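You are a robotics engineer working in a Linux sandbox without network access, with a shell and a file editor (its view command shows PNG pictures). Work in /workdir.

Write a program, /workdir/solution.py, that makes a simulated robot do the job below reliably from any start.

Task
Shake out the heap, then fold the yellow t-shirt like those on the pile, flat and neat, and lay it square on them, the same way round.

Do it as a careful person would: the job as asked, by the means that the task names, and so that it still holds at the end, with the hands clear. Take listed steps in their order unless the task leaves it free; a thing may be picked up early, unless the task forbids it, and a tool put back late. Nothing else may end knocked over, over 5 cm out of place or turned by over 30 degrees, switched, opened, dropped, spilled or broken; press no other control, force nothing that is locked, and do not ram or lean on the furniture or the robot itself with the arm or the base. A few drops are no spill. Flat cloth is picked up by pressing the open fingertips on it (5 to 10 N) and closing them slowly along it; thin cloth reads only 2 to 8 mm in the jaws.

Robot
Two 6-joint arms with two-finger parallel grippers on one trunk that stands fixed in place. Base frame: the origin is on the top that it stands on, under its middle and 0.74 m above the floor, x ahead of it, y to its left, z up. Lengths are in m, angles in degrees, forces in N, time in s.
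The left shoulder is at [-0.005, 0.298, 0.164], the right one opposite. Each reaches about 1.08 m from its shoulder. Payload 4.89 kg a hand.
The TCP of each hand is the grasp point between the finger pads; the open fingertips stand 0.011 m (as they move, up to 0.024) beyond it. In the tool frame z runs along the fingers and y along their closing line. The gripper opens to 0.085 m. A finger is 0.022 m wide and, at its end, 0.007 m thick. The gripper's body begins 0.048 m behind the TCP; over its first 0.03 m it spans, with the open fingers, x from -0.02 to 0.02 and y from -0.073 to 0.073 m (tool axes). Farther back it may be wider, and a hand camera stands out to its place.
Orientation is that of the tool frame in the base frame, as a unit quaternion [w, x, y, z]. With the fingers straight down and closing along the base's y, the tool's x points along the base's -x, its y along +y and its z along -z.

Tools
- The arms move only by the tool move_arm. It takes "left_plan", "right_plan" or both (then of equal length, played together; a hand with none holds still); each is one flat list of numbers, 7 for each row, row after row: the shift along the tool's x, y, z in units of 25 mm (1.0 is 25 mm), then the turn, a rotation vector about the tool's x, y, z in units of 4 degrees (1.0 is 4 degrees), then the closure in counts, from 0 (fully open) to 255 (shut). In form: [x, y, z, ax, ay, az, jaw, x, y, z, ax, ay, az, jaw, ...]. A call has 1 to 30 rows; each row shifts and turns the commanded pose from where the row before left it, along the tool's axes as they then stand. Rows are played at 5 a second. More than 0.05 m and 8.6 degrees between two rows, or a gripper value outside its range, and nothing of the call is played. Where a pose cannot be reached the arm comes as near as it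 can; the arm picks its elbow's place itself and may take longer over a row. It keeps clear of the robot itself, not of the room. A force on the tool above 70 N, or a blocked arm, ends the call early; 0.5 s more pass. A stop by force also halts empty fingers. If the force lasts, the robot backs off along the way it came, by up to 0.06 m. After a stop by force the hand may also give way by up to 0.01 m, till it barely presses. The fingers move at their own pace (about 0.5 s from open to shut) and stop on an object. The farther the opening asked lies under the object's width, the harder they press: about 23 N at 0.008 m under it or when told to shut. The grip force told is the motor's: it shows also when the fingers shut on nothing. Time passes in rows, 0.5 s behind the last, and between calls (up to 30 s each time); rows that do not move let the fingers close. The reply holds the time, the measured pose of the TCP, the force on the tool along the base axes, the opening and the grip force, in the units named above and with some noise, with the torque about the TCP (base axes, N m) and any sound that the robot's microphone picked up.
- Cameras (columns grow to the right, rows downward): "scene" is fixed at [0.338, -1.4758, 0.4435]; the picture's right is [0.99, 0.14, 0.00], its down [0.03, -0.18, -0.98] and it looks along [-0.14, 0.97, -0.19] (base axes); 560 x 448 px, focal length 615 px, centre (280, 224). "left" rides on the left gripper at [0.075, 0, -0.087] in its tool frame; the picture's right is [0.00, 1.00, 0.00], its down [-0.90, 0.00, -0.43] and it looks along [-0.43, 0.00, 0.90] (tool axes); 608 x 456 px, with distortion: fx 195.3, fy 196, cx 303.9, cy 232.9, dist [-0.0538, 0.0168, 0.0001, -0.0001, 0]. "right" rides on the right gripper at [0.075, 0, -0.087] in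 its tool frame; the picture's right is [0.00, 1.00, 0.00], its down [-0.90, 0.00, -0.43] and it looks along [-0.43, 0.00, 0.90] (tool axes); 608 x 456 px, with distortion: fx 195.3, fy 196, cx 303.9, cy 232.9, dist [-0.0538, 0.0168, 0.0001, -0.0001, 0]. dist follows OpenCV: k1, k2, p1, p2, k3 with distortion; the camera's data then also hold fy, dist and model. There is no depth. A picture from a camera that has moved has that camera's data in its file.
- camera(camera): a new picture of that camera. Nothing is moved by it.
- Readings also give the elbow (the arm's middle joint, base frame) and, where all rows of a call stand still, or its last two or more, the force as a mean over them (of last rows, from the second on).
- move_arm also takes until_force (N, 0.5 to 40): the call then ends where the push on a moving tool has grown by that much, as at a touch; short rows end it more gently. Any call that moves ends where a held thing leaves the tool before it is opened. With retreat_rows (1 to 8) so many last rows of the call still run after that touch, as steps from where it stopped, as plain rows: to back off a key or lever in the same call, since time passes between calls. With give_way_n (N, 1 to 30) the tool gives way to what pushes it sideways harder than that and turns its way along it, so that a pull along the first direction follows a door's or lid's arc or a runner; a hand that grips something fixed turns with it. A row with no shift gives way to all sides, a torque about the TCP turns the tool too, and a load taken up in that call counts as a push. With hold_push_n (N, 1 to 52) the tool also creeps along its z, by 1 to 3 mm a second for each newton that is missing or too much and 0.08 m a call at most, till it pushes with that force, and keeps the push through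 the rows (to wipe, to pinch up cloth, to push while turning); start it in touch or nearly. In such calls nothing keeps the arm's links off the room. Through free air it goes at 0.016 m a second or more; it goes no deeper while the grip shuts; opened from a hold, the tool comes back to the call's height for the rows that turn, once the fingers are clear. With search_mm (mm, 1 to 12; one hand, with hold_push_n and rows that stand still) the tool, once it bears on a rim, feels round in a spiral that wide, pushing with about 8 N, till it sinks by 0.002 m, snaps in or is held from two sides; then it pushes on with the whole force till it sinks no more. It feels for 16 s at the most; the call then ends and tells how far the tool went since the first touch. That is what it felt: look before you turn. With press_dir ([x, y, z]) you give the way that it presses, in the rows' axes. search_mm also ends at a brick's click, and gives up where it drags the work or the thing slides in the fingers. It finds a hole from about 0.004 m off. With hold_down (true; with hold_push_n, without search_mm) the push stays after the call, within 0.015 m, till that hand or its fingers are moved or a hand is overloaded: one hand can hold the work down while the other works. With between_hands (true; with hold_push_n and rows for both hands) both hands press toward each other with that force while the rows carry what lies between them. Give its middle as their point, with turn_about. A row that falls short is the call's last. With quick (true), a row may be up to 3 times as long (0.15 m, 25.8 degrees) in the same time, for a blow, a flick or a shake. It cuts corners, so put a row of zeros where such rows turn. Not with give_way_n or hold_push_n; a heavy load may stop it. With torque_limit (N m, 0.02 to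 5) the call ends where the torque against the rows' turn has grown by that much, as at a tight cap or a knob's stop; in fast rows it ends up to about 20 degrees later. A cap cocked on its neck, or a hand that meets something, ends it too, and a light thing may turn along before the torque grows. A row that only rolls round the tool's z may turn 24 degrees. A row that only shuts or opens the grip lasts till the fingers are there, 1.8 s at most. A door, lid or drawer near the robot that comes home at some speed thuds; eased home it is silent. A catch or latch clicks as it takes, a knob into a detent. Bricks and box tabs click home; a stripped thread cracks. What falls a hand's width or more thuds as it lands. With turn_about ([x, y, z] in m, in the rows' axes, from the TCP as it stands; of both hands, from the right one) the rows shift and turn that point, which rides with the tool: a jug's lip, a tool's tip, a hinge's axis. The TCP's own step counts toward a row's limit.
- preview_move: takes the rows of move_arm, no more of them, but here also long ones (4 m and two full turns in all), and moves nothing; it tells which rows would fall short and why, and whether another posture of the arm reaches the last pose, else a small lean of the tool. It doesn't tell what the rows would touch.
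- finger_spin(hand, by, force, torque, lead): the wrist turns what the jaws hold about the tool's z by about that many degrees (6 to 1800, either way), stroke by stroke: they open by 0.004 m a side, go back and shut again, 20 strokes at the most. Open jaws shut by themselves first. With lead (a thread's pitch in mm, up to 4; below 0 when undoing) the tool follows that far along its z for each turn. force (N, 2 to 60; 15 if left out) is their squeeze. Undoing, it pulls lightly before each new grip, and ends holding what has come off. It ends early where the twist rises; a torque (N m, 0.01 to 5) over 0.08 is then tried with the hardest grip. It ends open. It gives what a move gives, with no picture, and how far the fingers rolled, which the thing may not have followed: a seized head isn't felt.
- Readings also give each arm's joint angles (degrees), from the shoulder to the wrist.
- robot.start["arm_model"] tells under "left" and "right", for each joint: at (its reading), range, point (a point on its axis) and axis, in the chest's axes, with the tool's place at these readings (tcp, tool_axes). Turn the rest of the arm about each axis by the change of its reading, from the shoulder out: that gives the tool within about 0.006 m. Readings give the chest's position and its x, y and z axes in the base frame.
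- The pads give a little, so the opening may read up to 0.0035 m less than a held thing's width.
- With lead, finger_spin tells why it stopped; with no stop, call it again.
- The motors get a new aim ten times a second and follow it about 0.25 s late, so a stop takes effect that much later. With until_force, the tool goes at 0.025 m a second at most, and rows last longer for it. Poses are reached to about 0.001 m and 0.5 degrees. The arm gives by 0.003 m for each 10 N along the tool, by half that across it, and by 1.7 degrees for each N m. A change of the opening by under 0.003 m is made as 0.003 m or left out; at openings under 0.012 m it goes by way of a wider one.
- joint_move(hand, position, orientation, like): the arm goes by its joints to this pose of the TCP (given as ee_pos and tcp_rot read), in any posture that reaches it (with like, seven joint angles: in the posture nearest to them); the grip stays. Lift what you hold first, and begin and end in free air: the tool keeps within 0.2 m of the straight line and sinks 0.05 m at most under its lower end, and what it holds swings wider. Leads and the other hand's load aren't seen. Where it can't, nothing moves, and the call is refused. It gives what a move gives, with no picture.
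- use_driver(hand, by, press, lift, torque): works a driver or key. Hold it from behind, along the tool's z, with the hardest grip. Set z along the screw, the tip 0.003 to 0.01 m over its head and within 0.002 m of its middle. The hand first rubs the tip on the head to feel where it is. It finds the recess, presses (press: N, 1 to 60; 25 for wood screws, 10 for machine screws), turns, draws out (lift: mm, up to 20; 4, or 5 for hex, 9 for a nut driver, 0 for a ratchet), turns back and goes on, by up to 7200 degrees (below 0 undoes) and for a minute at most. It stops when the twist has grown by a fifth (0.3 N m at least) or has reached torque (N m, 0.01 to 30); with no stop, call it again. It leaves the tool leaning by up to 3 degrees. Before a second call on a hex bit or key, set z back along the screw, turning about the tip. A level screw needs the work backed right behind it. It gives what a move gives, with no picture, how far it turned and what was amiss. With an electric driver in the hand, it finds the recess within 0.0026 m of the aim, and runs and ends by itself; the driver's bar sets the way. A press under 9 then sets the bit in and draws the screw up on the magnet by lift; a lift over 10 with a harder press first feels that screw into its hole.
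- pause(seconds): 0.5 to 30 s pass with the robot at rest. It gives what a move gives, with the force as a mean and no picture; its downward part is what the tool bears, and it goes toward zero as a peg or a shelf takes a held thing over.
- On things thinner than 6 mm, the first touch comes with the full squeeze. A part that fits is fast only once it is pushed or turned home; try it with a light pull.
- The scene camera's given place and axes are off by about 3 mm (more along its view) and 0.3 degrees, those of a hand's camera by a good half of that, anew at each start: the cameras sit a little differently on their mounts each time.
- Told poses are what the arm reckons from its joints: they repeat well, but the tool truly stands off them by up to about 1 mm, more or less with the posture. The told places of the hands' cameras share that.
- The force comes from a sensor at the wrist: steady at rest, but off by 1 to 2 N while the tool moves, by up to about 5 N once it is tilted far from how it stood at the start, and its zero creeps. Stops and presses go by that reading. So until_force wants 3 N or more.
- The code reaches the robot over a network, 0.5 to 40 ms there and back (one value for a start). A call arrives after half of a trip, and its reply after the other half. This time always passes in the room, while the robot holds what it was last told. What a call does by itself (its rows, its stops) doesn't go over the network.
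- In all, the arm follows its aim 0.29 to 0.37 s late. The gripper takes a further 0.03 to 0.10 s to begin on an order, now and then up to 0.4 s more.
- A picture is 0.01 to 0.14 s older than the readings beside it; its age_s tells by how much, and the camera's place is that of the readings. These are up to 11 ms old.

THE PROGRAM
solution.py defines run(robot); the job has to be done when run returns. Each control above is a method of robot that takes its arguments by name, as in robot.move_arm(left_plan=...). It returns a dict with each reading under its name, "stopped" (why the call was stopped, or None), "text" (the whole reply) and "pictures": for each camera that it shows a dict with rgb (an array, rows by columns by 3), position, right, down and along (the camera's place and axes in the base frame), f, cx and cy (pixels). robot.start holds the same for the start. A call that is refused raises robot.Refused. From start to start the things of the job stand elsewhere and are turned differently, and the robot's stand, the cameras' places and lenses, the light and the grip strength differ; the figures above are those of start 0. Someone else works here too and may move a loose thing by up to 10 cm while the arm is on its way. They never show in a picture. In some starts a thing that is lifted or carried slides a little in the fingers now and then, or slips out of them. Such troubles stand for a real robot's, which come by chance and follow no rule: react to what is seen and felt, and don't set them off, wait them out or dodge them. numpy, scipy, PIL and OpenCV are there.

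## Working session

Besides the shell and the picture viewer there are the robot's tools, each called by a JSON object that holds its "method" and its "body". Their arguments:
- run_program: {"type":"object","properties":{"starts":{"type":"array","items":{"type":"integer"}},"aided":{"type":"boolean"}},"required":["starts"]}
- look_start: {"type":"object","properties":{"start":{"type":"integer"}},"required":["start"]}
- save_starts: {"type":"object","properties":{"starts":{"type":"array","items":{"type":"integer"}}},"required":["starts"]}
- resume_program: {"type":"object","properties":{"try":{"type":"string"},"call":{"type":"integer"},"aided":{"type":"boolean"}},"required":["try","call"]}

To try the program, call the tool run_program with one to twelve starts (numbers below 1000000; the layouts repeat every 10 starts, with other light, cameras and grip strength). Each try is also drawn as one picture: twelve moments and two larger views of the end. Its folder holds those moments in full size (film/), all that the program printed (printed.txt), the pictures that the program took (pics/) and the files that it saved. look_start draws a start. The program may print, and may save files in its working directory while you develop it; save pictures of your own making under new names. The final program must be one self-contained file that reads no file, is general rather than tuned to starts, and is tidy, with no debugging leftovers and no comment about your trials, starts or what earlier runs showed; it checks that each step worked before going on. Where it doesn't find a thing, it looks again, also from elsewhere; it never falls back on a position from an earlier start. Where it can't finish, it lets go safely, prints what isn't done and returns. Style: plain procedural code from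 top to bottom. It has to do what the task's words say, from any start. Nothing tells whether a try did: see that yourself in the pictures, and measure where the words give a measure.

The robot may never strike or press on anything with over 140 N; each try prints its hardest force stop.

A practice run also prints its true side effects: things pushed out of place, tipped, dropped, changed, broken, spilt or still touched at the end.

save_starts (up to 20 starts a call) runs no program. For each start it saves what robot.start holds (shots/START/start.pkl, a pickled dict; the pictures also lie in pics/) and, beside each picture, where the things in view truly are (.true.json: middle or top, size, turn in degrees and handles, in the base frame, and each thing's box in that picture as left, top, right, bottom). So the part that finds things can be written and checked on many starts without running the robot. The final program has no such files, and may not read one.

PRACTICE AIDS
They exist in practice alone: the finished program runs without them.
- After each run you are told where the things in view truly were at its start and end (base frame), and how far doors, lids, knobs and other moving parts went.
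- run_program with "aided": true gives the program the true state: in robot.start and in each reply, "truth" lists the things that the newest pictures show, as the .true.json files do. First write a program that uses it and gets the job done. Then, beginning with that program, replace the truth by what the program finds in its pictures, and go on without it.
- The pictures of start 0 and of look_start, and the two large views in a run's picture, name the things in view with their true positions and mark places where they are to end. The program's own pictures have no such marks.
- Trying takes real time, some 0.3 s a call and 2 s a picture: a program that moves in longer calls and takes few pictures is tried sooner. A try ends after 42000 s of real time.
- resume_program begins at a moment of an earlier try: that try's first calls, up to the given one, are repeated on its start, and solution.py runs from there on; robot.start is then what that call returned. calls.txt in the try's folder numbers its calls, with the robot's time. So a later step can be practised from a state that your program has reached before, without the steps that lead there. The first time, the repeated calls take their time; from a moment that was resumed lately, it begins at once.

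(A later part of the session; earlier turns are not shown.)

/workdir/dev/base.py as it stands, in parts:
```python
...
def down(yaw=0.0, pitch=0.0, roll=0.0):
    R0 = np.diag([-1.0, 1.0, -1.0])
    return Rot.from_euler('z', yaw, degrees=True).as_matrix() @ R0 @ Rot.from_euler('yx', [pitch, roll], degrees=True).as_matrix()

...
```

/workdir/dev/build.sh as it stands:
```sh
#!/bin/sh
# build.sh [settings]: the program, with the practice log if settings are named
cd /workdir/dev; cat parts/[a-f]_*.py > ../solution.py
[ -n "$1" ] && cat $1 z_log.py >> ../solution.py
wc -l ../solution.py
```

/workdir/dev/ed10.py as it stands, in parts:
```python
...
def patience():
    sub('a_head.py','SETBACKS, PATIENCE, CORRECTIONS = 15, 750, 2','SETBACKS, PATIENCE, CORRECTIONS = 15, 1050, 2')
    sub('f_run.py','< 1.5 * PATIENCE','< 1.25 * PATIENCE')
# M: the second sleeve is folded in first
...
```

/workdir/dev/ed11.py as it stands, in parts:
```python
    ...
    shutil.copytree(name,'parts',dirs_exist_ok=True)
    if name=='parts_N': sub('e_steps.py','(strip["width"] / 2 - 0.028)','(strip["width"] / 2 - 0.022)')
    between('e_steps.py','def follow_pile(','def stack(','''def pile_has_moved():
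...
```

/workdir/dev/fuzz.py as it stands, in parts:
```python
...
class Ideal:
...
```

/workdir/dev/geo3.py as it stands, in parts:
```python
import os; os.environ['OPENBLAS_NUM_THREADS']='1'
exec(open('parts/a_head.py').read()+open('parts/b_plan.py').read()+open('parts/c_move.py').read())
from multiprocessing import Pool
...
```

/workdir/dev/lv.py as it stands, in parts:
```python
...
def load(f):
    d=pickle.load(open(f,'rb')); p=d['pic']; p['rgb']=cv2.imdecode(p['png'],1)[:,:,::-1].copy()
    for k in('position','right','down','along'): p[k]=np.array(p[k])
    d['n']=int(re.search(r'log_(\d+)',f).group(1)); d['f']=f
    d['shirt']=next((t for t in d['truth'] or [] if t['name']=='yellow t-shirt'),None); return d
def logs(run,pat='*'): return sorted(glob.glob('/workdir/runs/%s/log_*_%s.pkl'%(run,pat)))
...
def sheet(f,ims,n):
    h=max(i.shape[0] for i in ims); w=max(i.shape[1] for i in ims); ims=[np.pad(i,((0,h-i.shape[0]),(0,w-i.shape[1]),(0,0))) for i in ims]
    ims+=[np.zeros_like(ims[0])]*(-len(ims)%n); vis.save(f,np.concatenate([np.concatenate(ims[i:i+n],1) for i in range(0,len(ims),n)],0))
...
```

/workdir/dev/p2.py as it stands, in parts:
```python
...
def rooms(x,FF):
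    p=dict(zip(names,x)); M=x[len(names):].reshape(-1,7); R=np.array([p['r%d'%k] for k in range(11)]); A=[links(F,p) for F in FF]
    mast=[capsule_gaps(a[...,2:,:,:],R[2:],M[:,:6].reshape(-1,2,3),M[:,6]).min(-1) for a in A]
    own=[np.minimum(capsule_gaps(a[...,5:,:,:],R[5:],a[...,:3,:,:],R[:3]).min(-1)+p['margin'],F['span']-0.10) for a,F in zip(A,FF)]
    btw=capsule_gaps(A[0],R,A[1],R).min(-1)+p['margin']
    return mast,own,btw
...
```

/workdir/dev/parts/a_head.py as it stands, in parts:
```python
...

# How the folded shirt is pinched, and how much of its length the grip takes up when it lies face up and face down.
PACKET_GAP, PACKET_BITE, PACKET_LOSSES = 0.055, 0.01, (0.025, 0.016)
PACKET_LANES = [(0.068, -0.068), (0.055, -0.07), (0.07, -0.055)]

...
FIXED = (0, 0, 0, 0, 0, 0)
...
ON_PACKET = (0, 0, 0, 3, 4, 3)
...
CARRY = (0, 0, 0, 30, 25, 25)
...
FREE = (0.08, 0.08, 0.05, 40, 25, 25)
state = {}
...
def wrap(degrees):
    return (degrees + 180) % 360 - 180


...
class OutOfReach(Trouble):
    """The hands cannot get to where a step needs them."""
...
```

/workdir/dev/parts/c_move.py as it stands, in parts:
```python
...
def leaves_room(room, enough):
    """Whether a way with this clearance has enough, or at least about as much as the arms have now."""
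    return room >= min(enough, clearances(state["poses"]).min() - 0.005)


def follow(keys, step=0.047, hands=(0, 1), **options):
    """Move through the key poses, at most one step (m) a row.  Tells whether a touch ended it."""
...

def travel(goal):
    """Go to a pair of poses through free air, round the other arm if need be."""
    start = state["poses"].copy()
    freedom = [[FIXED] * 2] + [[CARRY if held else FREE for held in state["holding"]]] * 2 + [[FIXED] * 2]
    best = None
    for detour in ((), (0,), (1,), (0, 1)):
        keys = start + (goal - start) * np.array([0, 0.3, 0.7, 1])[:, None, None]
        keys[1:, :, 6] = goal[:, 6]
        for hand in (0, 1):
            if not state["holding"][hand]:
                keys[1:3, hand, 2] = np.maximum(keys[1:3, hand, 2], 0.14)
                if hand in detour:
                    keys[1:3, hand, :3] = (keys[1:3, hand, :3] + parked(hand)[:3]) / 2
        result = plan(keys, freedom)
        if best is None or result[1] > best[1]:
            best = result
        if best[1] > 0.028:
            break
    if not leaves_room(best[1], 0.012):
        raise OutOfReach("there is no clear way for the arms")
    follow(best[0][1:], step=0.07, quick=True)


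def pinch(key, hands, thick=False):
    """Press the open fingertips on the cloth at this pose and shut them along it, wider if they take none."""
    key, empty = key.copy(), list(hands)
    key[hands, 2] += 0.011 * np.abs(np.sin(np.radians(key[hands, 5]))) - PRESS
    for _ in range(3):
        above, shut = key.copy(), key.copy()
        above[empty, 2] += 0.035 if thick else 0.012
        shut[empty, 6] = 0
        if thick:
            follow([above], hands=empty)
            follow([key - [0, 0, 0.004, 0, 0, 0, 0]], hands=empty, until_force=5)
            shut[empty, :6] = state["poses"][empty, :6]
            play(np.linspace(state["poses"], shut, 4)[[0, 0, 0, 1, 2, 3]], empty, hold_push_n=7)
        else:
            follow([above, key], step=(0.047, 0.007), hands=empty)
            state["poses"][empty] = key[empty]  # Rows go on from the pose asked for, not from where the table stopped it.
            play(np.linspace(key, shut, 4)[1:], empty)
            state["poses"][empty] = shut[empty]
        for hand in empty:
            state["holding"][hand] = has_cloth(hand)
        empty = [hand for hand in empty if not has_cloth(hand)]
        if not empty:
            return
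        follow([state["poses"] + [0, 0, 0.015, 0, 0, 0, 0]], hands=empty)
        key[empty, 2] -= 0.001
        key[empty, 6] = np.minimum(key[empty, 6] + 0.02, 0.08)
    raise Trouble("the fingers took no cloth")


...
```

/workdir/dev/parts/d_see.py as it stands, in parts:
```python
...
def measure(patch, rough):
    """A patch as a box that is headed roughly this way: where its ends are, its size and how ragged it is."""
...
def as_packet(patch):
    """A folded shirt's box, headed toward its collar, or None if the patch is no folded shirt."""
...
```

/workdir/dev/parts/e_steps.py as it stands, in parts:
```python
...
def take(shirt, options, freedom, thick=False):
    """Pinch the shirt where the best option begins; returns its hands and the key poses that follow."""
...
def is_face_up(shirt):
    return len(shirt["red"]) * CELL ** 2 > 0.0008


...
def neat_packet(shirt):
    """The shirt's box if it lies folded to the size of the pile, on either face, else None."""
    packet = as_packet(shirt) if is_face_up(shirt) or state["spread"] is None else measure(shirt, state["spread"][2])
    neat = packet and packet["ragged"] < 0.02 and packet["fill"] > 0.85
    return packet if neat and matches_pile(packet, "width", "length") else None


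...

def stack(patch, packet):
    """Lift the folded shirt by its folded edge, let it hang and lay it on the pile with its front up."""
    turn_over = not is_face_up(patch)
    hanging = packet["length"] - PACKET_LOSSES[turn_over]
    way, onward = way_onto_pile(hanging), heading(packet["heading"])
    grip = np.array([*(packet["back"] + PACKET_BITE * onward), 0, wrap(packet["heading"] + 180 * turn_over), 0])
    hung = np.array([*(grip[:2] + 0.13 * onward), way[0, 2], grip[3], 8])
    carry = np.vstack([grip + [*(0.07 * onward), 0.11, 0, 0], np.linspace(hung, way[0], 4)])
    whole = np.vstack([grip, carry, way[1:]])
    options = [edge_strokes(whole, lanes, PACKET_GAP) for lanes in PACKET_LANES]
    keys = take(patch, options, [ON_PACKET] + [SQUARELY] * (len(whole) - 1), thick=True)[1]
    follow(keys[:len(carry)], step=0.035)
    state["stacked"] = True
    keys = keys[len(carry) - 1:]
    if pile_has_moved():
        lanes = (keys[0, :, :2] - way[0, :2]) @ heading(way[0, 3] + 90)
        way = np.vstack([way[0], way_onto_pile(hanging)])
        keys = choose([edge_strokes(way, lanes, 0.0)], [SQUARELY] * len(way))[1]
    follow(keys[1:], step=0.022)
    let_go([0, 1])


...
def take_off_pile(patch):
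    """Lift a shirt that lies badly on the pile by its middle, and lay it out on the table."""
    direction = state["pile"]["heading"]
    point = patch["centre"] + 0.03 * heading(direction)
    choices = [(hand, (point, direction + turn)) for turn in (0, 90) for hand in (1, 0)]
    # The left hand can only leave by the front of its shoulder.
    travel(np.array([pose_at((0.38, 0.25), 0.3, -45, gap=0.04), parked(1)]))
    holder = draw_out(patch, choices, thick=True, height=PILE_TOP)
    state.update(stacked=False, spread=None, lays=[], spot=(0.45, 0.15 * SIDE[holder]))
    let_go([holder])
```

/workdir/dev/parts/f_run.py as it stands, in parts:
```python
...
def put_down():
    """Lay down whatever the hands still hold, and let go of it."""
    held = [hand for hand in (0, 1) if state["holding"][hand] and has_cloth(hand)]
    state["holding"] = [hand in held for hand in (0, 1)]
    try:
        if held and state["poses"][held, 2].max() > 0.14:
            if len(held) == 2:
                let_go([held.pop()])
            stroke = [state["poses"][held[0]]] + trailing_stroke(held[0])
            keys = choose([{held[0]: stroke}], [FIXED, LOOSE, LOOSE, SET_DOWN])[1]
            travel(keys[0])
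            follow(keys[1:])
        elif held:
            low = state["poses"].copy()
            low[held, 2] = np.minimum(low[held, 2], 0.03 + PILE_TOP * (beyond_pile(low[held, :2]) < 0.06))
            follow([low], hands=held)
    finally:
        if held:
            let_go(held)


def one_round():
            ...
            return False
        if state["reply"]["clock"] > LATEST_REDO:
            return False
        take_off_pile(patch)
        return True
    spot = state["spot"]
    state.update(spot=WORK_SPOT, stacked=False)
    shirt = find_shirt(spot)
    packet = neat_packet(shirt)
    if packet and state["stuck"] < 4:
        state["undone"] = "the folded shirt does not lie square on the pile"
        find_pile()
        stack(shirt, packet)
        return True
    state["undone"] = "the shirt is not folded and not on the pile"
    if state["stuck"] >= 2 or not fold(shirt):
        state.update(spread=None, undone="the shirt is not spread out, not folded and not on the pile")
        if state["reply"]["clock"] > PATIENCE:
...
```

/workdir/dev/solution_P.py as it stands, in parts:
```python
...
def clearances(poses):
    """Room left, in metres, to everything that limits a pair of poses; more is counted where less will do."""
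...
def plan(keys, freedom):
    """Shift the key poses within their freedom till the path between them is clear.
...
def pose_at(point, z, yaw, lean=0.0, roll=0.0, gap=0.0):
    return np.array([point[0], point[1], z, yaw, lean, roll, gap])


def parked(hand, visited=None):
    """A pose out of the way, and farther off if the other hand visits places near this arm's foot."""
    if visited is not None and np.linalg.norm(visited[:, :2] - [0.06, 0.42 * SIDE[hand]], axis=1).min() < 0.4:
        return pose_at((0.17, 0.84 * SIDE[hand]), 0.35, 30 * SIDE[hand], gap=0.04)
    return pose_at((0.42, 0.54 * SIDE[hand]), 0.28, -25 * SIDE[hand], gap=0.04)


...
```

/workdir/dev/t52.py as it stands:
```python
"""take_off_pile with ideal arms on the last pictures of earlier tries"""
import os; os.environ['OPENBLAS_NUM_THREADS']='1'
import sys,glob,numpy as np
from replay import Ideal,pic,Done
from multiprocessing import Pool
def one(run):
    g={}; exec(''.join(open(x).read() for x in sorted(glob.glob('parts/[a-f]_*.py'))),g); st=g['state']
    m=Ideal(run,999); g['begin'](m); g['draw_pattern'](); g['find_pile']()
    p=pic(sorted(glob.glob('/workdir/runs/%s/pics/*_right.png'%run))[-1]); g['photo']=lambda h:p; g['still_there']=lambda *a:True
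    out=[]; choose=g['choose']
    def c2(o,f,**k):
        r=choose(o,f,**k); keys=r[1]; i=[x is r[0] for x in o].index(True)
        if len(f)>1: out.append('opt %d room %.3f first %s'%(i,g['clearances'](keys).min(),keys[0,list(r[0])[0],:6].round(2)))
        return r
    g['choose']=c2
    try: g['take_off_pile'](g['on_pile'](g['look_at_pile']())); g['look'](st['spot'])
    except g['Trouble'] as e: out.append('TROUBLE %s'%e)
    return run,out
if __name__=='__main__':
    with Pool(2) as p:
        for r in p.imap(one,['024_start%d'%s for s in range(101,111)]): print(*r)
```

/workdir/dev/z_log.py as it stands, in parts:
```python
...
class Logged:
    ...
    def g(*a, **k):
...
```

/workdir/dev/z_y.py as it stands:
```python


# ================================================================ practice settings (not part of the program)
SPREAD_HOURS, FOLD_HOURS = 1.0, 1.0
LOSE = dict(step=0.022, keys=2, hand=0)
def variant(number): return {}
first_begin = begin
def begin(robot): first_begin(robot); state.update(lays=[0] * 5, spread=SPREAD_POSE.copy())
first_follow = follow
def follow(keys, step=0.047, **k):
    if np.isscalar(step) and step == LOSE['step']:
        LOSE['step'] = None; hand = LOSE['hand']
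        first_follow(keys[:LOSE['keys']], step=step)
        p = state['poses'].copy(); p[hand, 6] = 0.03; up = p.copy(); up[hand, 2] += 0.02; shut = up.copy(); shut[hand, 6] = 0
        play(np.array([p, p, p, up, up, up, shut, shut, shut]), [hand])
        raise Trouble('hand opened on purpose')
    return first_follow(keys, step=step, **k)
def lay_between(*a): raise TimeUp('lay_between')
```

View /tmp/a.png

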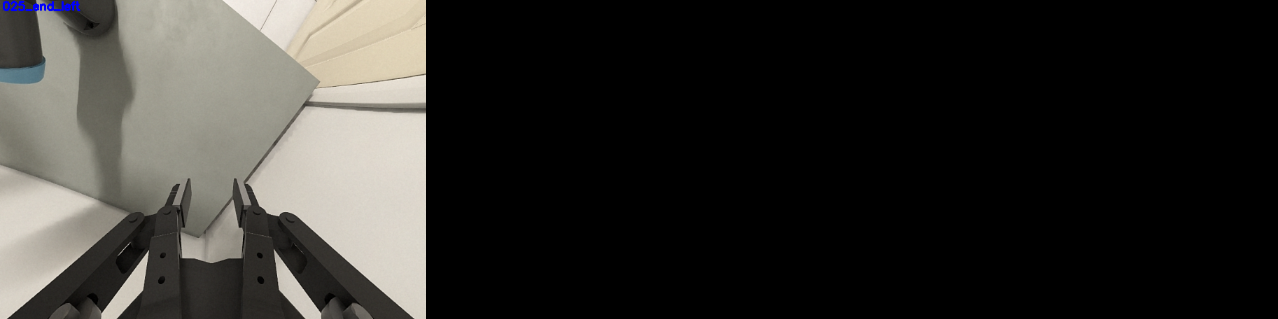

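```bash
cd /workdir/dev; python - <<'E'
def sub(f,a,b):
    s=open('parts/'+f).read(); assert s.count(a)==1,(f,a,s.count(a)); open('parts/'+f,'w').write(s.replace(a,b))
s=open('parts/c_move.py').read(); i=s.index('def travel'); j=s.index('def pinch')
s=s[:i]+'''def travel(goal):
    """Go to a pair of poses through free air, round the other arm or in front of the shoulder if need be."""
    start = state["poses"].copy()
    freedom = [[FIXED] * 2] + [[CARRY if held else FREE for held in state["holding"]]] * 2 + [[FIXED] * 2]
    left, right, ahead = parked(0)[:3], parked(1)[:3], (0.7, 0.1, 0.3)
    best = None
    for detour in ({}, {0: left}, {1: right}, {0: left, 1: right}, {0: ahead}, {0: ahead, 1: right}):
        keys = start + (goal - start) * np.array([0, 0.3, 0.7, 1])[:, None, None]
        keys[1:, :, 6] = goal[:, 6]
        for hand in (0, 1):
            if not state["holding"][hand]:
                keys[1:3, hand, 2] = np.maximum(keys[1:3, hand, 2], 0.14)
                if hand in detour:
                    keys[1:3, hand, :3] = (keys[1:3, hand, :3] + detour[hand]) / 2
        keys = plan(keys, freedom)[0]
        room = clearances(np.linspace(keys[:-1], keys[1:], 24)).min()
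        if best is None or room > best[1]:
            best = keys, room
        if room > 0.026:
            break
    if not leaves_room(best[1], 0.012):
        raise OutOfReach("there is no clear way for the arms")
    follow(best[0][1:], step=0.07, quick=True)


'''+s[j:]
open('parts/c_move.py','w').write(s)
sub('e_steps.py','''    # The left hand can only leave by the front of its shoulder.
    travel(np.array([pose_at((0.38, 0.25), 0.3, -45, gap=0.04), parked(1)]))
''','')
E
./build.sh; cat > t55.py <<'E'
"""travel between poses that the hands had in logged tries: t55.py parts"""
import os; os.environ['OPENBLAS_NUM_THREADS']='1'
import sys,glob,pickle,time,numpy as np
from multiprocessing import Pool
from lv import load,logs
import fuzz
np.set_printoptions(precision=2,suppress=True,linewidth=220)
def gather():
    f='/tmp/t55.pkl'
    if not os.path.exists(f):
        S=[]
        for run in sorted(os.listdir('/workdir/runs')):
            if run[:3] in('023','025','026','027'):
                for x in logs(run,'*'):
                    d=pickle.load(open(x,'rb')); tag=x.split('log_')[1][4:-4].rsplit('_',1)[0]
                    if tag in('look','still_there','x-let_go','packet_on_pile','look_at_pile','end') and (d['poses'][:,6]>0).all(): S.append((tag if run[:3]!='027' else 'far',d['poses'],d['reply']))
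        pickle.dump(S,open(f,'wb'))
    return pickle.load(open(f,'rb'))
def one(job):
    a,b=job; g={}; exec(''.join(open(x).read() for x in sorted(glob.glob(sys.argv[1]+'/[a-f]_*.py'))),g); st=g['state']
    m=fuzz.Ideal(g,a[2]); g['begin'](m); st['poses'][:,6]=a[1][:,6]; n=[0]; plan=g['plan']
    def p2(k,f): n[0]+=1; return plan(k,f)
    g['plan']=p2; rooms=[]; lr=g['leaves_room']; g['leaves_room']=lambda r,e:(rooms.append(r),lr(r,e))[1]
    try: g['travel'](b[1].copy()); r='ok'
    except g['Trouble'] as e: r=str(e)
    return a[0],b[0],r,n[0],min(rooms),m.worst.get('-ik',(0,))[0],m.worst.get('-dq',(0,))[0],a[1][:,:4],b[1][:,:4]
if __name__=='__main__':
    S=gather(); rs=np.random.RandomState(1); K={}
    for s in S: K.setdefault('pile' if s[0] in('packet_on_pile','look_at_pile','end') else s[0],[]).append((('pile' if s[0] in('packet_on_pile','look_at_pile','end') else s[0]),)+s[1:])
    J=[(A[rs.randint(len(A))],B[rs.randint(len(B))]) for ka,A in K.items() for kb,B in K.items() if kb!='x-let_go' for _ in range(int(sys.argv[2]))]
    R=Pool(2).map(one,J,4)
    for ka in K:
        print(ka.ljust(12),' | '.join('%s %d/%d tries %.1f room %.3f ik %.3f dq %.0f'%(kb,sum(r[2]=='ok' for r in X),len(X),np.mean([r[3] for r in X]),min(r[4] for r in X),min(r[5] for r in X),min(r[6] for r in X)) for kb in K for X in [[r for r in R if r[:2]==(ka,kb)]] if X))
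    for r in [r for r in R if r[2]!='ok'][:8]: print(r[:5],*r[7],'->',*r[8])
E
time timeout 280 python t55.py parts 14; timeout 280 python t55.py parts_P 14 | head -5
```

```text
1238 ../solution.py
look         look 14/14 tries 1.0 room 0.032 ik -0.000 dq -12 | still_there 14/14 tries 1.7 room 0.022 ik -0.000 dq -23 | pile 14/14 tries 1.0 room 0.036 ik -0.000 dq -14 | far 14/14 tries 1.0 room 0.028 ik -0.000 dq -17
still_there  look 14/14 tries 1.0 room 0.028 ik -0.000 dq -24 | still_there 14/14 tries 1.1 room 0.027 ik -0.000 dq -27 | pile 14/14 tries 1.2 room 0.028 ik -0.000 dq -32 | far 14/14 tries 1.0 room 0.027 ik -0.000 dq -23
x-let_go     look 14/14 tries 1.1 room 0.028 ik -0.000 dq -24 | still_there 14/14 tries 1.7 room 0.022 ik -0.000 dq -27 | pile 14/14 tries 1.0 room 0.029 ik -0.000 dq -38 | far 14/14 tries 1.1 room 0.026 ik -0.000 dq -30
pile         look 14/14 tries 1.0 room 0.034 ik -0.000 dq -15 | still_there 14/14 tries 1.3 room 0.028 ik -0.000 dq -31 | pile 14/14 tries 1.0 room 0.093 ik -0.000 dq -3 | far 14/14 tries 1.4 room 0.026 ik -0.000 dq -32
far          look 14/14 tries 1.0 room 0.026 ik -0.000 dq -19 | still_there 14/14 tries 1.6 room 0.022 ik -0.000 dq -21 | pile 14/14 tries 2.1 room 0.028 ik -0.000 dq -31 | far 14/14 tries 1.0 room 0.027 ik -0.000 dq -20
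look         look 14/14 tries 1.0 room 0.035 ik -0.000 dq -12 | still_there 14/14 tries 1.4 room 0.022 ik -0.000 dq -23 | pile 14/14 tries 1.0 room 0.036 ik -0.000 dq -14 | far 14/14 tries 1.0 room 0.033 ik -0.000 dq -17
still_there  look 14/14 tries 1.0 room 0.031 ik -0.000 dq -24 | still_there 14/14 tries 1.3 room 0.027 ik -0.000 dq -27 | pile 14/14 tries 1.0 room 0.009 ik -0.000 dq -32 | far 14/14 tries 1.0 room 0.028 ik -0.000 dq -23
x-let_go     look 14/14 tries 1.1 room 0.028 ik -0.000 dq -24 | still_there 14/14 tries 1.4 room 0.022 ik -0.000 dq -27 | pile 14/14 tries 1.0 room 0.029 ik -0.000 dq -38 | far 14/14 tries 1.0 room 0.021 ik -0.000 dq -34
pile         look 14/14 tries 1.0 room 0.034 ik -0.000 dq -15 | still_there 13/14 tries 1.1 room -0.156 ik -0.000 dq -31 | pile 14/14 tries 1.0 room 0.093 ik -0.000 dq -3 | far 10/14 tries 1.1 room -0.110 ik -0.000 dq -32
far          look 14/14 tries 1.0 room 0.033 ik -0.000 dq -19 | still_there 14/14 tries 1.2 room 0.020 ik -0.000 dq -31 | pile 6/14 tries 1.0 room -0.115 ik -0.000 dq -31 | far 14/14 tries 1.0 room 0.029 ik -0.000 dq -20
real	0m21.887s
user	0m40.546s
sys	0m0.739s
```

```bash
cd /workdir/dev; timeout 400 python t55.py parts 90 | cut -c1-260; timeout 150 python t52.py | cut -c1-120; sed -i 's/keys=2, hand=0/keys=3, hand=1/' z_y.py; ./build.sh z_y.py
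```

```text
look         look 90/90 tries 1.0 room 0.032 ik -0.000 dq -16 | still_there 90/90 tries 1.2 room 0.022 ik -0.000 dq -23 | pile 90/90 tries 1.1 room 0.033 ik -0.000 dq -20 | far 90/90 tries 1.0 room 0.027 ik -0.000 dq -20
still_there  look 90/90 tries 1.2 room 0.022 ik -0.000 dq -23 | still_there 90/90 tries 1.1 room 0.026 ik -0.000 dq -26 | pile 90/90 tries 1.3 room 0.022 ik -0.000 dq -34 | far 90/90 tries 1.1 room 0.026 ik -0.000 dq -29
x-let_go     look 90/90 tries 1.1 room 0.023 ik -0.000 dq -36 | still_there 90/90 tries 1.1 room 0.022 ik -0.000 dq -36 | pile 90/90 tries 1.0 room 0.021 ik -0.000 dq -40 | far 90/90 tries 1.1 room 0.025 ik -0.000 dq -39
pile         look 90/90 tries 1.1 room 0.034 ik -0.000 dq -19 | still_there 90/90 tries 1.3 room 0.022 ik -0.000 dq -38 | pile 90/90 tries 1.0 room 0.093 ik -0.000 dq -3 | far 90/90 tries 1.5 room 0.026 ik -0.000 dq -34
far          look 90/90 tries 1.0 room 0.027 ik -0.000 dq -20 | still_there 90/90 tries 1.1 room 0.027 ik -0.000 dq -23 | pile 90/90 tries 1.7 room 0.028 ik -0.000 dq -37 | far 90/90 tries 1.0 room 0.027 ik -0.000 dq -20
024_start101 ['opt 0 room 0.073 first [ 0.13  0.19  0.04 -2.49  0.    0.  ]']
024_start102 ['opt 0 room 0.078 first [ 0.12  0.18  0.04 -4.67  0.    0.  ]']
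024_start103 ['opt 0 room 0.064 first [  0.15   0.2    0.04 -16.29   0.     0.  ]']
024_start104 ['opt 0 room 0.075 first [ 0.13  0.19  0.04 14.03  0.    0.  ]']
024_start105 ['opt 0 room 0.084 first [0.16 0.18 0.04 9.87 0.   0.  ]']
024_start106 ['opt 0 room 0.063 first [ 0.16  0.2   0.04 -2.45  0.    0.  ]']
024_start107 ['opt 0 room 0.042 first [ 0.14  0.23  0.04 15.26  0.    0.  ]']
024_start108 ['opt 0 room 0.085 first [  0.18   0.18   0.04 159.01   0.     0.  ]']
024_start109 ['opt 0 room 0.056 first [ 0.14  0.21  0.04 19.13  0.    0.  ]']
024_start110 ['opt 0 room 0.089 first [  0.18   0.17   0.04 -14.07   0.     0.  ]']
1321 ../solution.py
```

{"method": "resume_program", "body": {"try": "024_start104", "call": 56, "aided": true}}

```text
start 104: the program ran to its end; ended at 246 s after 54 calls; force stops 0; side effects: sample tee is still touched; picture: runs/028_start104/film.png
truly, at the start (base frame, m): yellow t-shirt middle [0.137, -0.201, 0.03], its own corners (two of the hem, then the upper outer ends) [[0.145, -0.272, 0.002], [0.139, -0.217, 0.001], [0.239, -0.165, 0.001], [0.062, -0.261, 0.001]], the middle of its top edge [0.164, -0.114, 0.004], 20% lying open
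truly, at the end (base frame, m): yellow t-shirt middle [0.451, -0.153, 0.018], its own corners (two of the hem, then the upper outer ends) [[0.454, -0.423, 0.021], [0.442, -0.212, 0.001], [0.452, 0.049, 0.005], [0.443, -0.155, 0.001]], the middle of its top edge [0.503, -0.008, 0.007], 35% lying open
{}
A step failed: hand opened on purpose
A step failed: there is no clear way for the arms
TIME UP before lay_between
```

```bash
cd /workdir/dev; ./build.sh; grep -v truth ../runs/028_start104/trace.txt | tail -n +9 | cut -c1-200 | head -40; cat > v18.py <<'E'
from lv import *
ims=[]
for f in logs(sys.argv[1],'*'):
    d=load(f)
    if d['n']>14 and ('look' in f or 'still' in f): im=d['pic']['rgb'].copy(); cv2.putText(im,f.split('log_')[1][:-4],(3,14),0,0.55,(0,0,255),2); ims.append(cv2.resize(im,None,fx=0.7,fy=0.7))
sheet('/tmp/a.png',ims[:6],3)
E
python v18.py 028_start104
```

```text
1238 ../solution.py
 166.2   314 #15     pile now {'heading': 14.036, 'back': [-0.002, 0.152], 'length': 0.215, 'width': 0.178, 'centre': [0.103, 0.178], 'ragged': 0.003, 'fill': 0.952}
 169.0   378 #16      stack 10 | l [0.0844, 0.2429, 0.1835] F [0.4, -0.9, 2.3] 0.0064 | r [0.1211, 0.1082, 0.1845] F [-0.2, 0.7, -0.2] 0.0064
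 171.9   463 #19      stack 9 | r [0.1218, 0.1084, 0.205] F [-0.5, -0.1, 0.0] 0.0000
 171.9   465 #20  stack TROUBLE hand opened on purpose
 175.2   557 #21      travel 13 | l [0.0847, 0.2429, 0.1836] F [0.4, -0.1, 2.0] 0.0064 | r [0.4212, -0.5389, 0.3008] F [-0.5, 0.2, -0.2] 0.0400
 179.1   635 #22      top 16 | l [0.4486, -0.1024, 0.5481] F [-3.4, -0.3, -0.3] 0.0064 | r [0.4205, -0.5399, 0.3023] F [0.0, 0.3, -0.3] 0.0400
 182.8   701 #23      top 16 | l [0.4514, 0.4058, 0.0522] F [-0.5, -0.2, -0.2] 0.0064 | r [0.42, -0.5401, 0.3033] F [-0.3, 0.3, 0.1] 0.0400
 184.9   732 #24      let_go 6 | l [0.451, 0.4124, 0.1419] F [-0.5, 0.0, -0.7] 0.0224
 188.3   742 #26     on pile None
 195.7   764 #30     strip {'heading': 92.658, 'back': [0.449, 0.164], 'length': 0.248, 'width': 0.158, 'centre': [0.443, 0.288], 'ragged': 0.017, 'fill': 0.818} False
 195.7   764 #30     one side None
 195.7   764 #30     flat None area 0.0319 5
 195.7   765 #30     fit [  0.779   0.384  17.849 -83.996  -0.222] 53.6 mm red 0 area 0.0319
 195.7   765 #30     span 0.150
 195.7   765 #30     span 0.268
 195.7   765 #30     span 0.150
 195.7   765 #30  >> draw_out
 195.7   767 #30  travel TROUBLE there is no clear way for the arms
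 195.7   767 #30  take TROUBLE there is no clear way for the arms
 195.7   767 #30  draw_out TROUBLE there is no clear way for the arms
 204.3   790 #34     fit [  0.107   0.358 166.108 -94.158  -0.221] 55.0 mm red 0 area 0.0319
 204.3   790 #34     span 0.150
 204.3   790 #34     span 0.268
 204.3   790 #34     span 0.150
 204.3   790 #34  >> draw_out
 208.6   801 #37      take/pinch 3 | l [0.4581, 0.1716, 0.0522] F [-0.3, -0.1, 0.9] 0.0600
 210.8   834 #38      take/pinch 1 | l [0.4582, 0.1711, 0.0218] F [0.0, 0.5, 3.1] 0.0604 stopped in row 1 (left hand): the force on the tool changed by as much as was asked; the commanded pose now lie
 217.4   966 #39      take/pinch 6 | l [0.458, 0.1713, 0.0269] F [-1.1, 0.6, 7.1] 0.0068
 220.8  1027 #40      draw_out/lift_and_shake 14 | l [0.449, -0.1324, 0.5782] F [-3.7, -0.6, -1.1] 0.0068 | r [0.4197, -0.5397, 0.3025] F [-0.2, 0.1, -0.1] 0.0404
 224.0  1084 #41      draw_out 13 | l [0.4484, 0.4021, 0.0469] F [-0.5, -0.2, 0.7] 0.0068 | r [0.4201, -0.541, 0.3026] F [-0.6, 0.3, -0.1] 0.0404
 227.6  1166 #42      look/travel 13 | l [0.448, 0.4022, 0.047] F [-0.5, -0.1, 0.8] 0.0068 | r [0.4906, 0.1479, 0.4176] F [-0.5, -0.2, 0.0] 0.0853
 227.6  1168 #43     span 0.363
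 229.8  1207 #44      let_go 6 | l [0.4484, 0.4093, 0.1366] F [-0.5, 0.4, -0.6] 0.0228
 229.8  1207 #44  >> draw_out
 233.4  1223 #47      take/pinch 4 | r [0.409, 0.0553, 0.0196] F [-1.2, -2.4, 4.5] 0.0604
 235.4  1249 #48      take/pinch 3 | r [0.4088, 0.0555, 0.025] F [-1.6, -1.4, 6.4] 0.0036
 238.6  1313 #49      draw_out/lift_and_shake 13 | l [0.4198, 0.5395, 0.3021] F [-0.3, 0.3, 0.2] 0.0396 | r [0.4503, 0.1328, 0.5805] F [-0.8, -0.4, 0.1] 0.0036
 242.0  1374 #50      draw_out 13 | l [0.4206, 0.5409, 0.3016] F [-0.3, 0.4, 0.2] 0.0396 | r [0.453, -0.4044, 0.0487] F [-0.6, 0.2, 0.1] 0.0036
 245.4  1446 #51      look/travel 13 | l [0.4902, -0.1487, 0.4199] F [0.2, 0.4, -0.3] 0.0853 | r [0.4532, -0.4048, 0.0488] F [-1.0, 0.0, -0.1] 0.0036
 245.4  1448 #52     span 0.455
```

View /tmp/a.png

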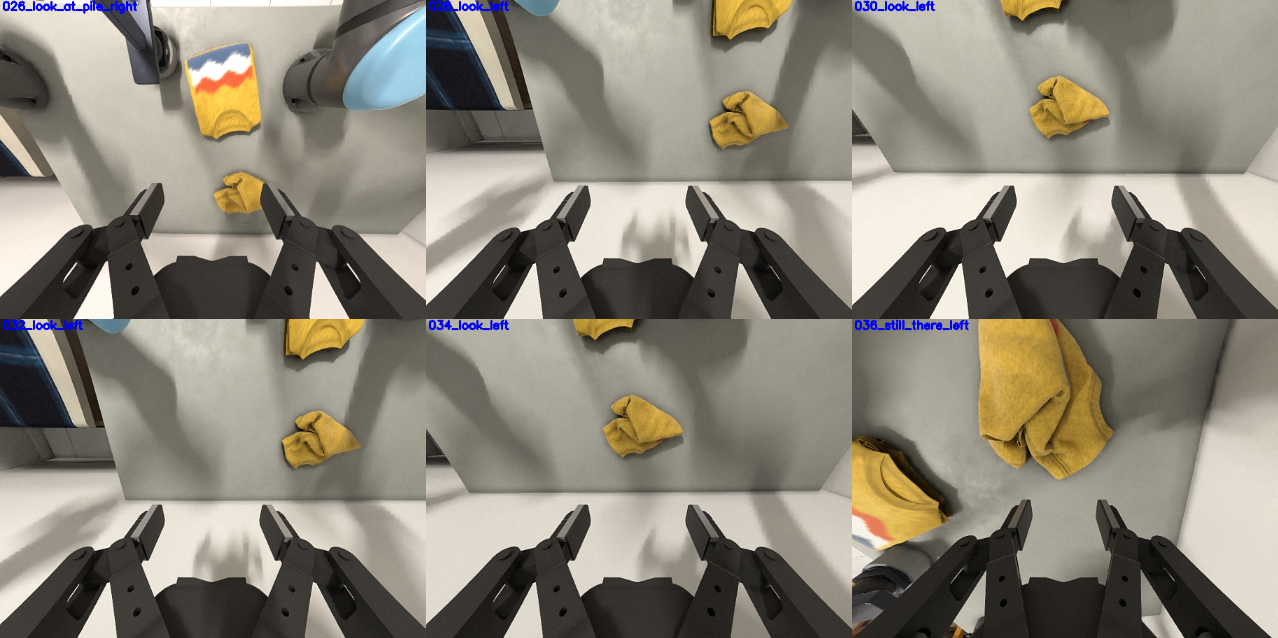

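```bash
cd /workdir/dev; cat > t56.py <<'E'
import os; os.environ['OPENBLAS_NUM_THREADS']='1'
import sys,glob,numpy as np,fuzz
from lv import load,logs
np.set_printoptions(precision=2,suppress=True,linewidth=220)
N=['far','near','radius','sing','spin','roll','mast','self','wall','table']; NAMES=['l-'+n for n in N]+['r-'+n for n in N]+['arms%d'%i for i in range(12)]
d=load(glob.glob('/workdir/runs/028_start104/log_030_*')[0])
for parts in('parts_P','parts'):
    g={}; exec(''.join(open(x).read() for x in sorted(glob.glob(parts+'/[a-f]_*.py'))),g); st=g['state']
    m=fuzz.Ideal(g,d['reply']); g['begin'](m); g['draw_pattern'](); st['poses'][:,6]=d['poses'][:,6]; st.update(pile=d['pile'],setbacks=1)
    plan=g['plan']
    def p2(k,f):
        r=plan(k,f)
        if len(k)==4:
            c=g['clearances'](np.linspace(r[0][:-1],r[0][1:],24)).transpose(1,0,2).reshape(72,-1); i=c.min(1).argmin(); print('  coarse %.3f dense %.3f'%(r[1],c.min()),NAMES[c[i].argmin()],i,*k[0][:,:4],'->',*k[-1][:,:4])
        return r
    g['plan']=p2
    def stop(*a): raise fuzz.Done
    g['still_there']=stop; print(parts)
    try: g['spread'](g['shirt_in'](d['pic']))
    except fuzz.Done: print('  ok')
    except g['Trouble'] as e: print('  ',e)
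E
python t56.py
```

```text
parts_P
  coarse 0.010 dense 0.010 r-far 71 [0.49 0.27 0.41 0.11] [ 0.42 -0.54  0.28 25.29] -> [ 0.17  0.84  0.35 30.  ] [  0.45   0.4    0.13 -93.37]
  coarse 0.010 dense 0.010 r-far 71 [0.49 0.27 0.41 0.11] [ 0.42 -0.54  0.28 25.29] -> [ 0.17  0.84  0.35 30.  ] [  0.45   0.4    0.13 -93.37]
  coarse 0.010 dense 0.010 r-far 71 [0.49 0.27 0.41 0.11] [ 0.42 -0.54  0.28 25.29] -> [ 0.17  0.84  0.35 30.  ] [  0.45   0.4    0.13 -93.37]
  coarse 0.010 dense 0.010 r-far 71 [0.49 0.27 0.41 0.11] [ 0.42 -0.54  0.28 25.29] -> [ 0.17  0.84  0.35 30.  ] [  0.45   0.4    0.13 -93.37]
   there is no clear way for the arms
parts
  coarse 0.010 dense 0.010 r-far 71 [0.49 0.27 0.41 0.11] [ 0.42 -0.54  0.28 25.29] -> [ 0.17  0.84  0.35 30.  ] [  0.45   0.4    0.13 -93.37]
  coarse 0.010 dense 0.010 r-far 71 [0.49 0.27 0.41 0.11] [ 0.42 -0.54  0.28 25.29] -> [ 0.17  0.84  0.35 30.  ] [  0.45   0.4    0.13 -93.37]
  coarse 0.010 dense 0.010 r-far 71 [0.49 0.27 0.41 0.11] [ 0.42 -0.54  0.28 25.29] -> [ 0.17  0.84  0.35 30.  ] [  0.45   0.4    0.13 -93.37]
  coarse 0.010 dense 0.010 r-far 71 [0.49 0.27 0.41 0.11] [ 0.42 -0.54  0.28 25.29] -> [ 0.17  0.84  0.35 30.  ] [  0.45   0.4    0.13 -93.37]
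  coarse 0.010 dense 0.010 r-far 71 [0.49 0.27 0.41 0.11] [ 0.42 -0.54  0.28 25.29] -> [ 0.17  0.84  0.35 30.  ] [  0.45   0.4    0.13 -93.37]
  coarse 0.010 dense 0.010 r-far 71 [0.49 0.27 0.41 0.11] [ 0.42 -0.54  0.28 25.29] -> [ 0.17  0.84  0.35 30.  ] [  0.45   0.4    0.13 -93.37]
   there is no clear way for the arms
```

```bash
cd /workdir/dev; python - <<'E'
def sub(f,a,b):
    s=open('parts/'+f).read(); assert s.count(a)==1,(f,a,s.count(a)); open('parts/'+f,'w').write(s.replace(a,b))
sub('f_run.py','''            follow(keys[1:])
        elif held:''','''            follow(keys[1:])
            state["stacked"] = False
        elif held:''')
sub('a_head.py','''# How the folded shirt is pinched, and how much of its length the grip takes up when it lies face up and face down.
PACKET_GAP, PACKET_BITE, PACKET_LOSSES = 0.055, 0.01, (0.025, 0.016)
''','''# How the folded shirt is pinched, and how much of its length the grip takes up.
PACKET_GAP, PACKET_BITE, PACKET_LOSS = 0.055, 0.01, 0.016
''')
sub('e_steps.py','''    """The shirt's box if it lies folded to the size of the pile, on either face, else None."""
    packet = as_packet(shirt) if is_face_up(shirt) or state["spread"] is None else measure(shirt, state["spread"][2])
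    neat = packet and packet["ragged"] < 0.02 and packet["fill"] > 0.85
''','''    """The shirt's box if it lies on its front, folded to the size of the pile, else None."""
    packet = measure(shirt, state["spread"][2])
    neat = packet["ragged"] < 0.02 and packet["fill"] > 0.85 and not is_face_up(shirt)
''')
sub('f_run.py','''    packet = neat_packet(shirt)
''','''    packet = None if state["spread"] is None else neat_packet(shirt)
''')
sub('e_steps.py','''    turn_over = not is_face_up(patch)
    hanging = packet["length"] - PACKET_LOSSES[turn_over]
''','''    hanging = packet["length"] - PACKET_LOSS
''')
sub('e_steps.py','''wrap(packet["heading"] + 180 * turn_over)''','''wrap(packet["heading"] + 180)''')
sub('e_steps.py','''def stack(patch, packet):
    """Lift the folded shirt by its folded edge, let it hang and lay it on the pile with its front up."""''','''def stack(shirt, packet):
    """Lift the folded shirt by its folded edge, let it hang and lay it on the pile turned over, with its front up."""''')
sub('e_steps.py','''keys = take(patch, options, [ON_PACKET]''','''keys = take(shirt, options, [ON_PACKET]''')
E
sed -i 's/keys=3, hand=1/keys=4, hand=0/' z_y.py; sed -i "s/^def lay_between.*/def shake_out(*a): raise TimeUp('shake_out')/" z_y.py; timeout 300 python t42.py | grep -c TROUBLE; ./build.sh z_y.py
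```

```text
0
1321 ../solution.pymultiprocessing.pool.RemoteTraceback: 
"""
Traceback (most recent call last):
  File "/workdir/dev/t42.py", line 23, in one
    g['stack'](shirt,packet,0.0)
    ~~~~~~~~~~^^^^^^^^^^^^^^^^^^
TypeError: stack() takes 2 positional arguments but 3 were given
"""

The above exception was the direct cause of the following exception:

Traceback (most recent call last):
  File "/workdir/dev/t42.py", line 29, in <module>
    for r in p.imap(one,runs): print(*r)
             ~~~~~~^^^^^^^^^^
TypeError: stack() takes 2 positional arguments but 3 were given
```

{"method": "resume_program", "body": {"try": "024_start104", "call": 56, "aided": true}}

```text
start 104: the program ran to its end; ended at 209 s after 38 calls; force stops 0; side effects: none; picture: runs/029_start104/film.png
truly, at the start (base frame, m): yellow t-shirt middle [0.137, -0.201, 0.03], its own corners (two of the hem, then the upper outer ends) [[0.145, -0.272, 0.002], [0.139, -0.217, 0.001], [0.239, -0.165, 0.001], [0.062, -0.261, 0.001]], the middle of its top edge [0.164, -0.114, 0.004], 20% lying open
truly, at the end (base frame, m): yellow t-shirt middle [0.45, -0.344, 0.021], its own corners (two of the hem, then the upper outer ends) [[0.422, -0.156, 0.008], [0.526, -0.195, 0.002], [0.444, -0.415, 0.038], [0.459, -0.347, 0.023]], the middle of its top edge [0.445, -0.328, 0.046], 25% lying open
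{}
A step failed: hand opened on purpose
TIME UP before shake_out
```

```bash
cd /workdir/dev; ./build.sh; grep -v truth ../runs/029_start104/trace.txt | tail -n +9 | cut -c1-200 | head -30; python v18.py 029_start104
```

```text
1238 ../solution.py
 169.5   384 #15     pile now {'heading': 14.036, 'back': [-0.002, 0.152], 'length': 0.215, 'width': 0.178, 'centre': [0.103, 0.178], 'ragged': 0.003, 'fill': 0.952}
 173.1   463 #16      stack 14 | l [0.0347, 0.2293, 0.1292] F [0.3, -0.5, 1.7] 0.0064 | r [0.0714, 0.0968, 0.1293] F [-0.3, 0.4, 0.0] 0.0064
 176.1   519 #19      stack 9 | l [0.0341, 0.2295, 0.1487] F [0.6, -0.1, 1.8] 0.0012
 176.1   521 #20  stack TROUBLE hand opened on purpose
 177.1   540 #21      top 2 | l [0.0344, 0.2288, 0.0959] F [-0.1, -0.2, 2.3] 0.0012 | r [0.0715, 0.0966, 0.0957] F [-0.7, 0.0, 0.6] 0.0064
 179.2   573 #22      let_go 6 | l [0.0253, 0.2244, 0.185] F [0.0, -0.1, 1.7] 0.0172 | r [0.0685, 0.0889, 0.1851] F [-0.5, 0.2, -0.4] 0.0224
 181.2   581 #24     on pile {'heading': 12.03, 'back': [0.014, 0.159], 'length': 0.206, 'width': 0.175, 'centre': [0.115, 0.181], 'ragged': 0.005, 'fill': 0.904}
 181.2   581 #24     square False
 181.2   581 #24  >> take_off_pile
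 181.2   581 #24  >> draw_out
 189.2   607 #27      take/pinch 3 | r [0.1483, 0.1851, 0.0933] F [-0.8, 0.3, -0.2] 0.0604
 191.1   640 #28      take/pinch 1 | r [0.1482, 0.1863, 0.0727] F [-0.8, -0.5, 3.1] 0.0604 stopped in row 1 (right hand): the force on the tool changed by as much as was asked; the commanded pose now 
 193.9   724 #29      take/pinch 6 | r [0.1489, 0.1864, 0.0749] F [0.2, -2.7, 7.7] 0.0080
 197.4   845 #30      draw_out/lift_and_shake 14 | l [0.1696, 0.8398, 0.3721] F [-0.3, 0.2, 0.5] 0.0400 | r [0.4508, 0.1293, 0.5774] F [-1.1, -0.7, 0.0] 0.0072
 200.7   921 #31      take_off_pile/draw_out 13 | l [0.1707, 0.8401, 0.3723] F [0.0, 0.2, 0.1] 0.0400 | r [0.4491, -0.4035, 0.0487] F [-0.9, 1.0, 1.6] 0.0072
 202.7   965 #32      take_off_pile/let_go 6 | r [0.4501, -0.4104, 0.1379] F [-0.4, 0.2, 0.3] 0.0232
 208.3   991 #36     flat None area 0.0363 0
 208.3   991 #36     fit [  0.326  -0.157  96.298 180.203  -0.001] 28.5 mm red 82 area 0.0363
 208.3   991 #36     span 0.150
 208.3   991 #36     span 0.298
 208.3   991 #36     span 0.150
 208.3   997 #38  end
```

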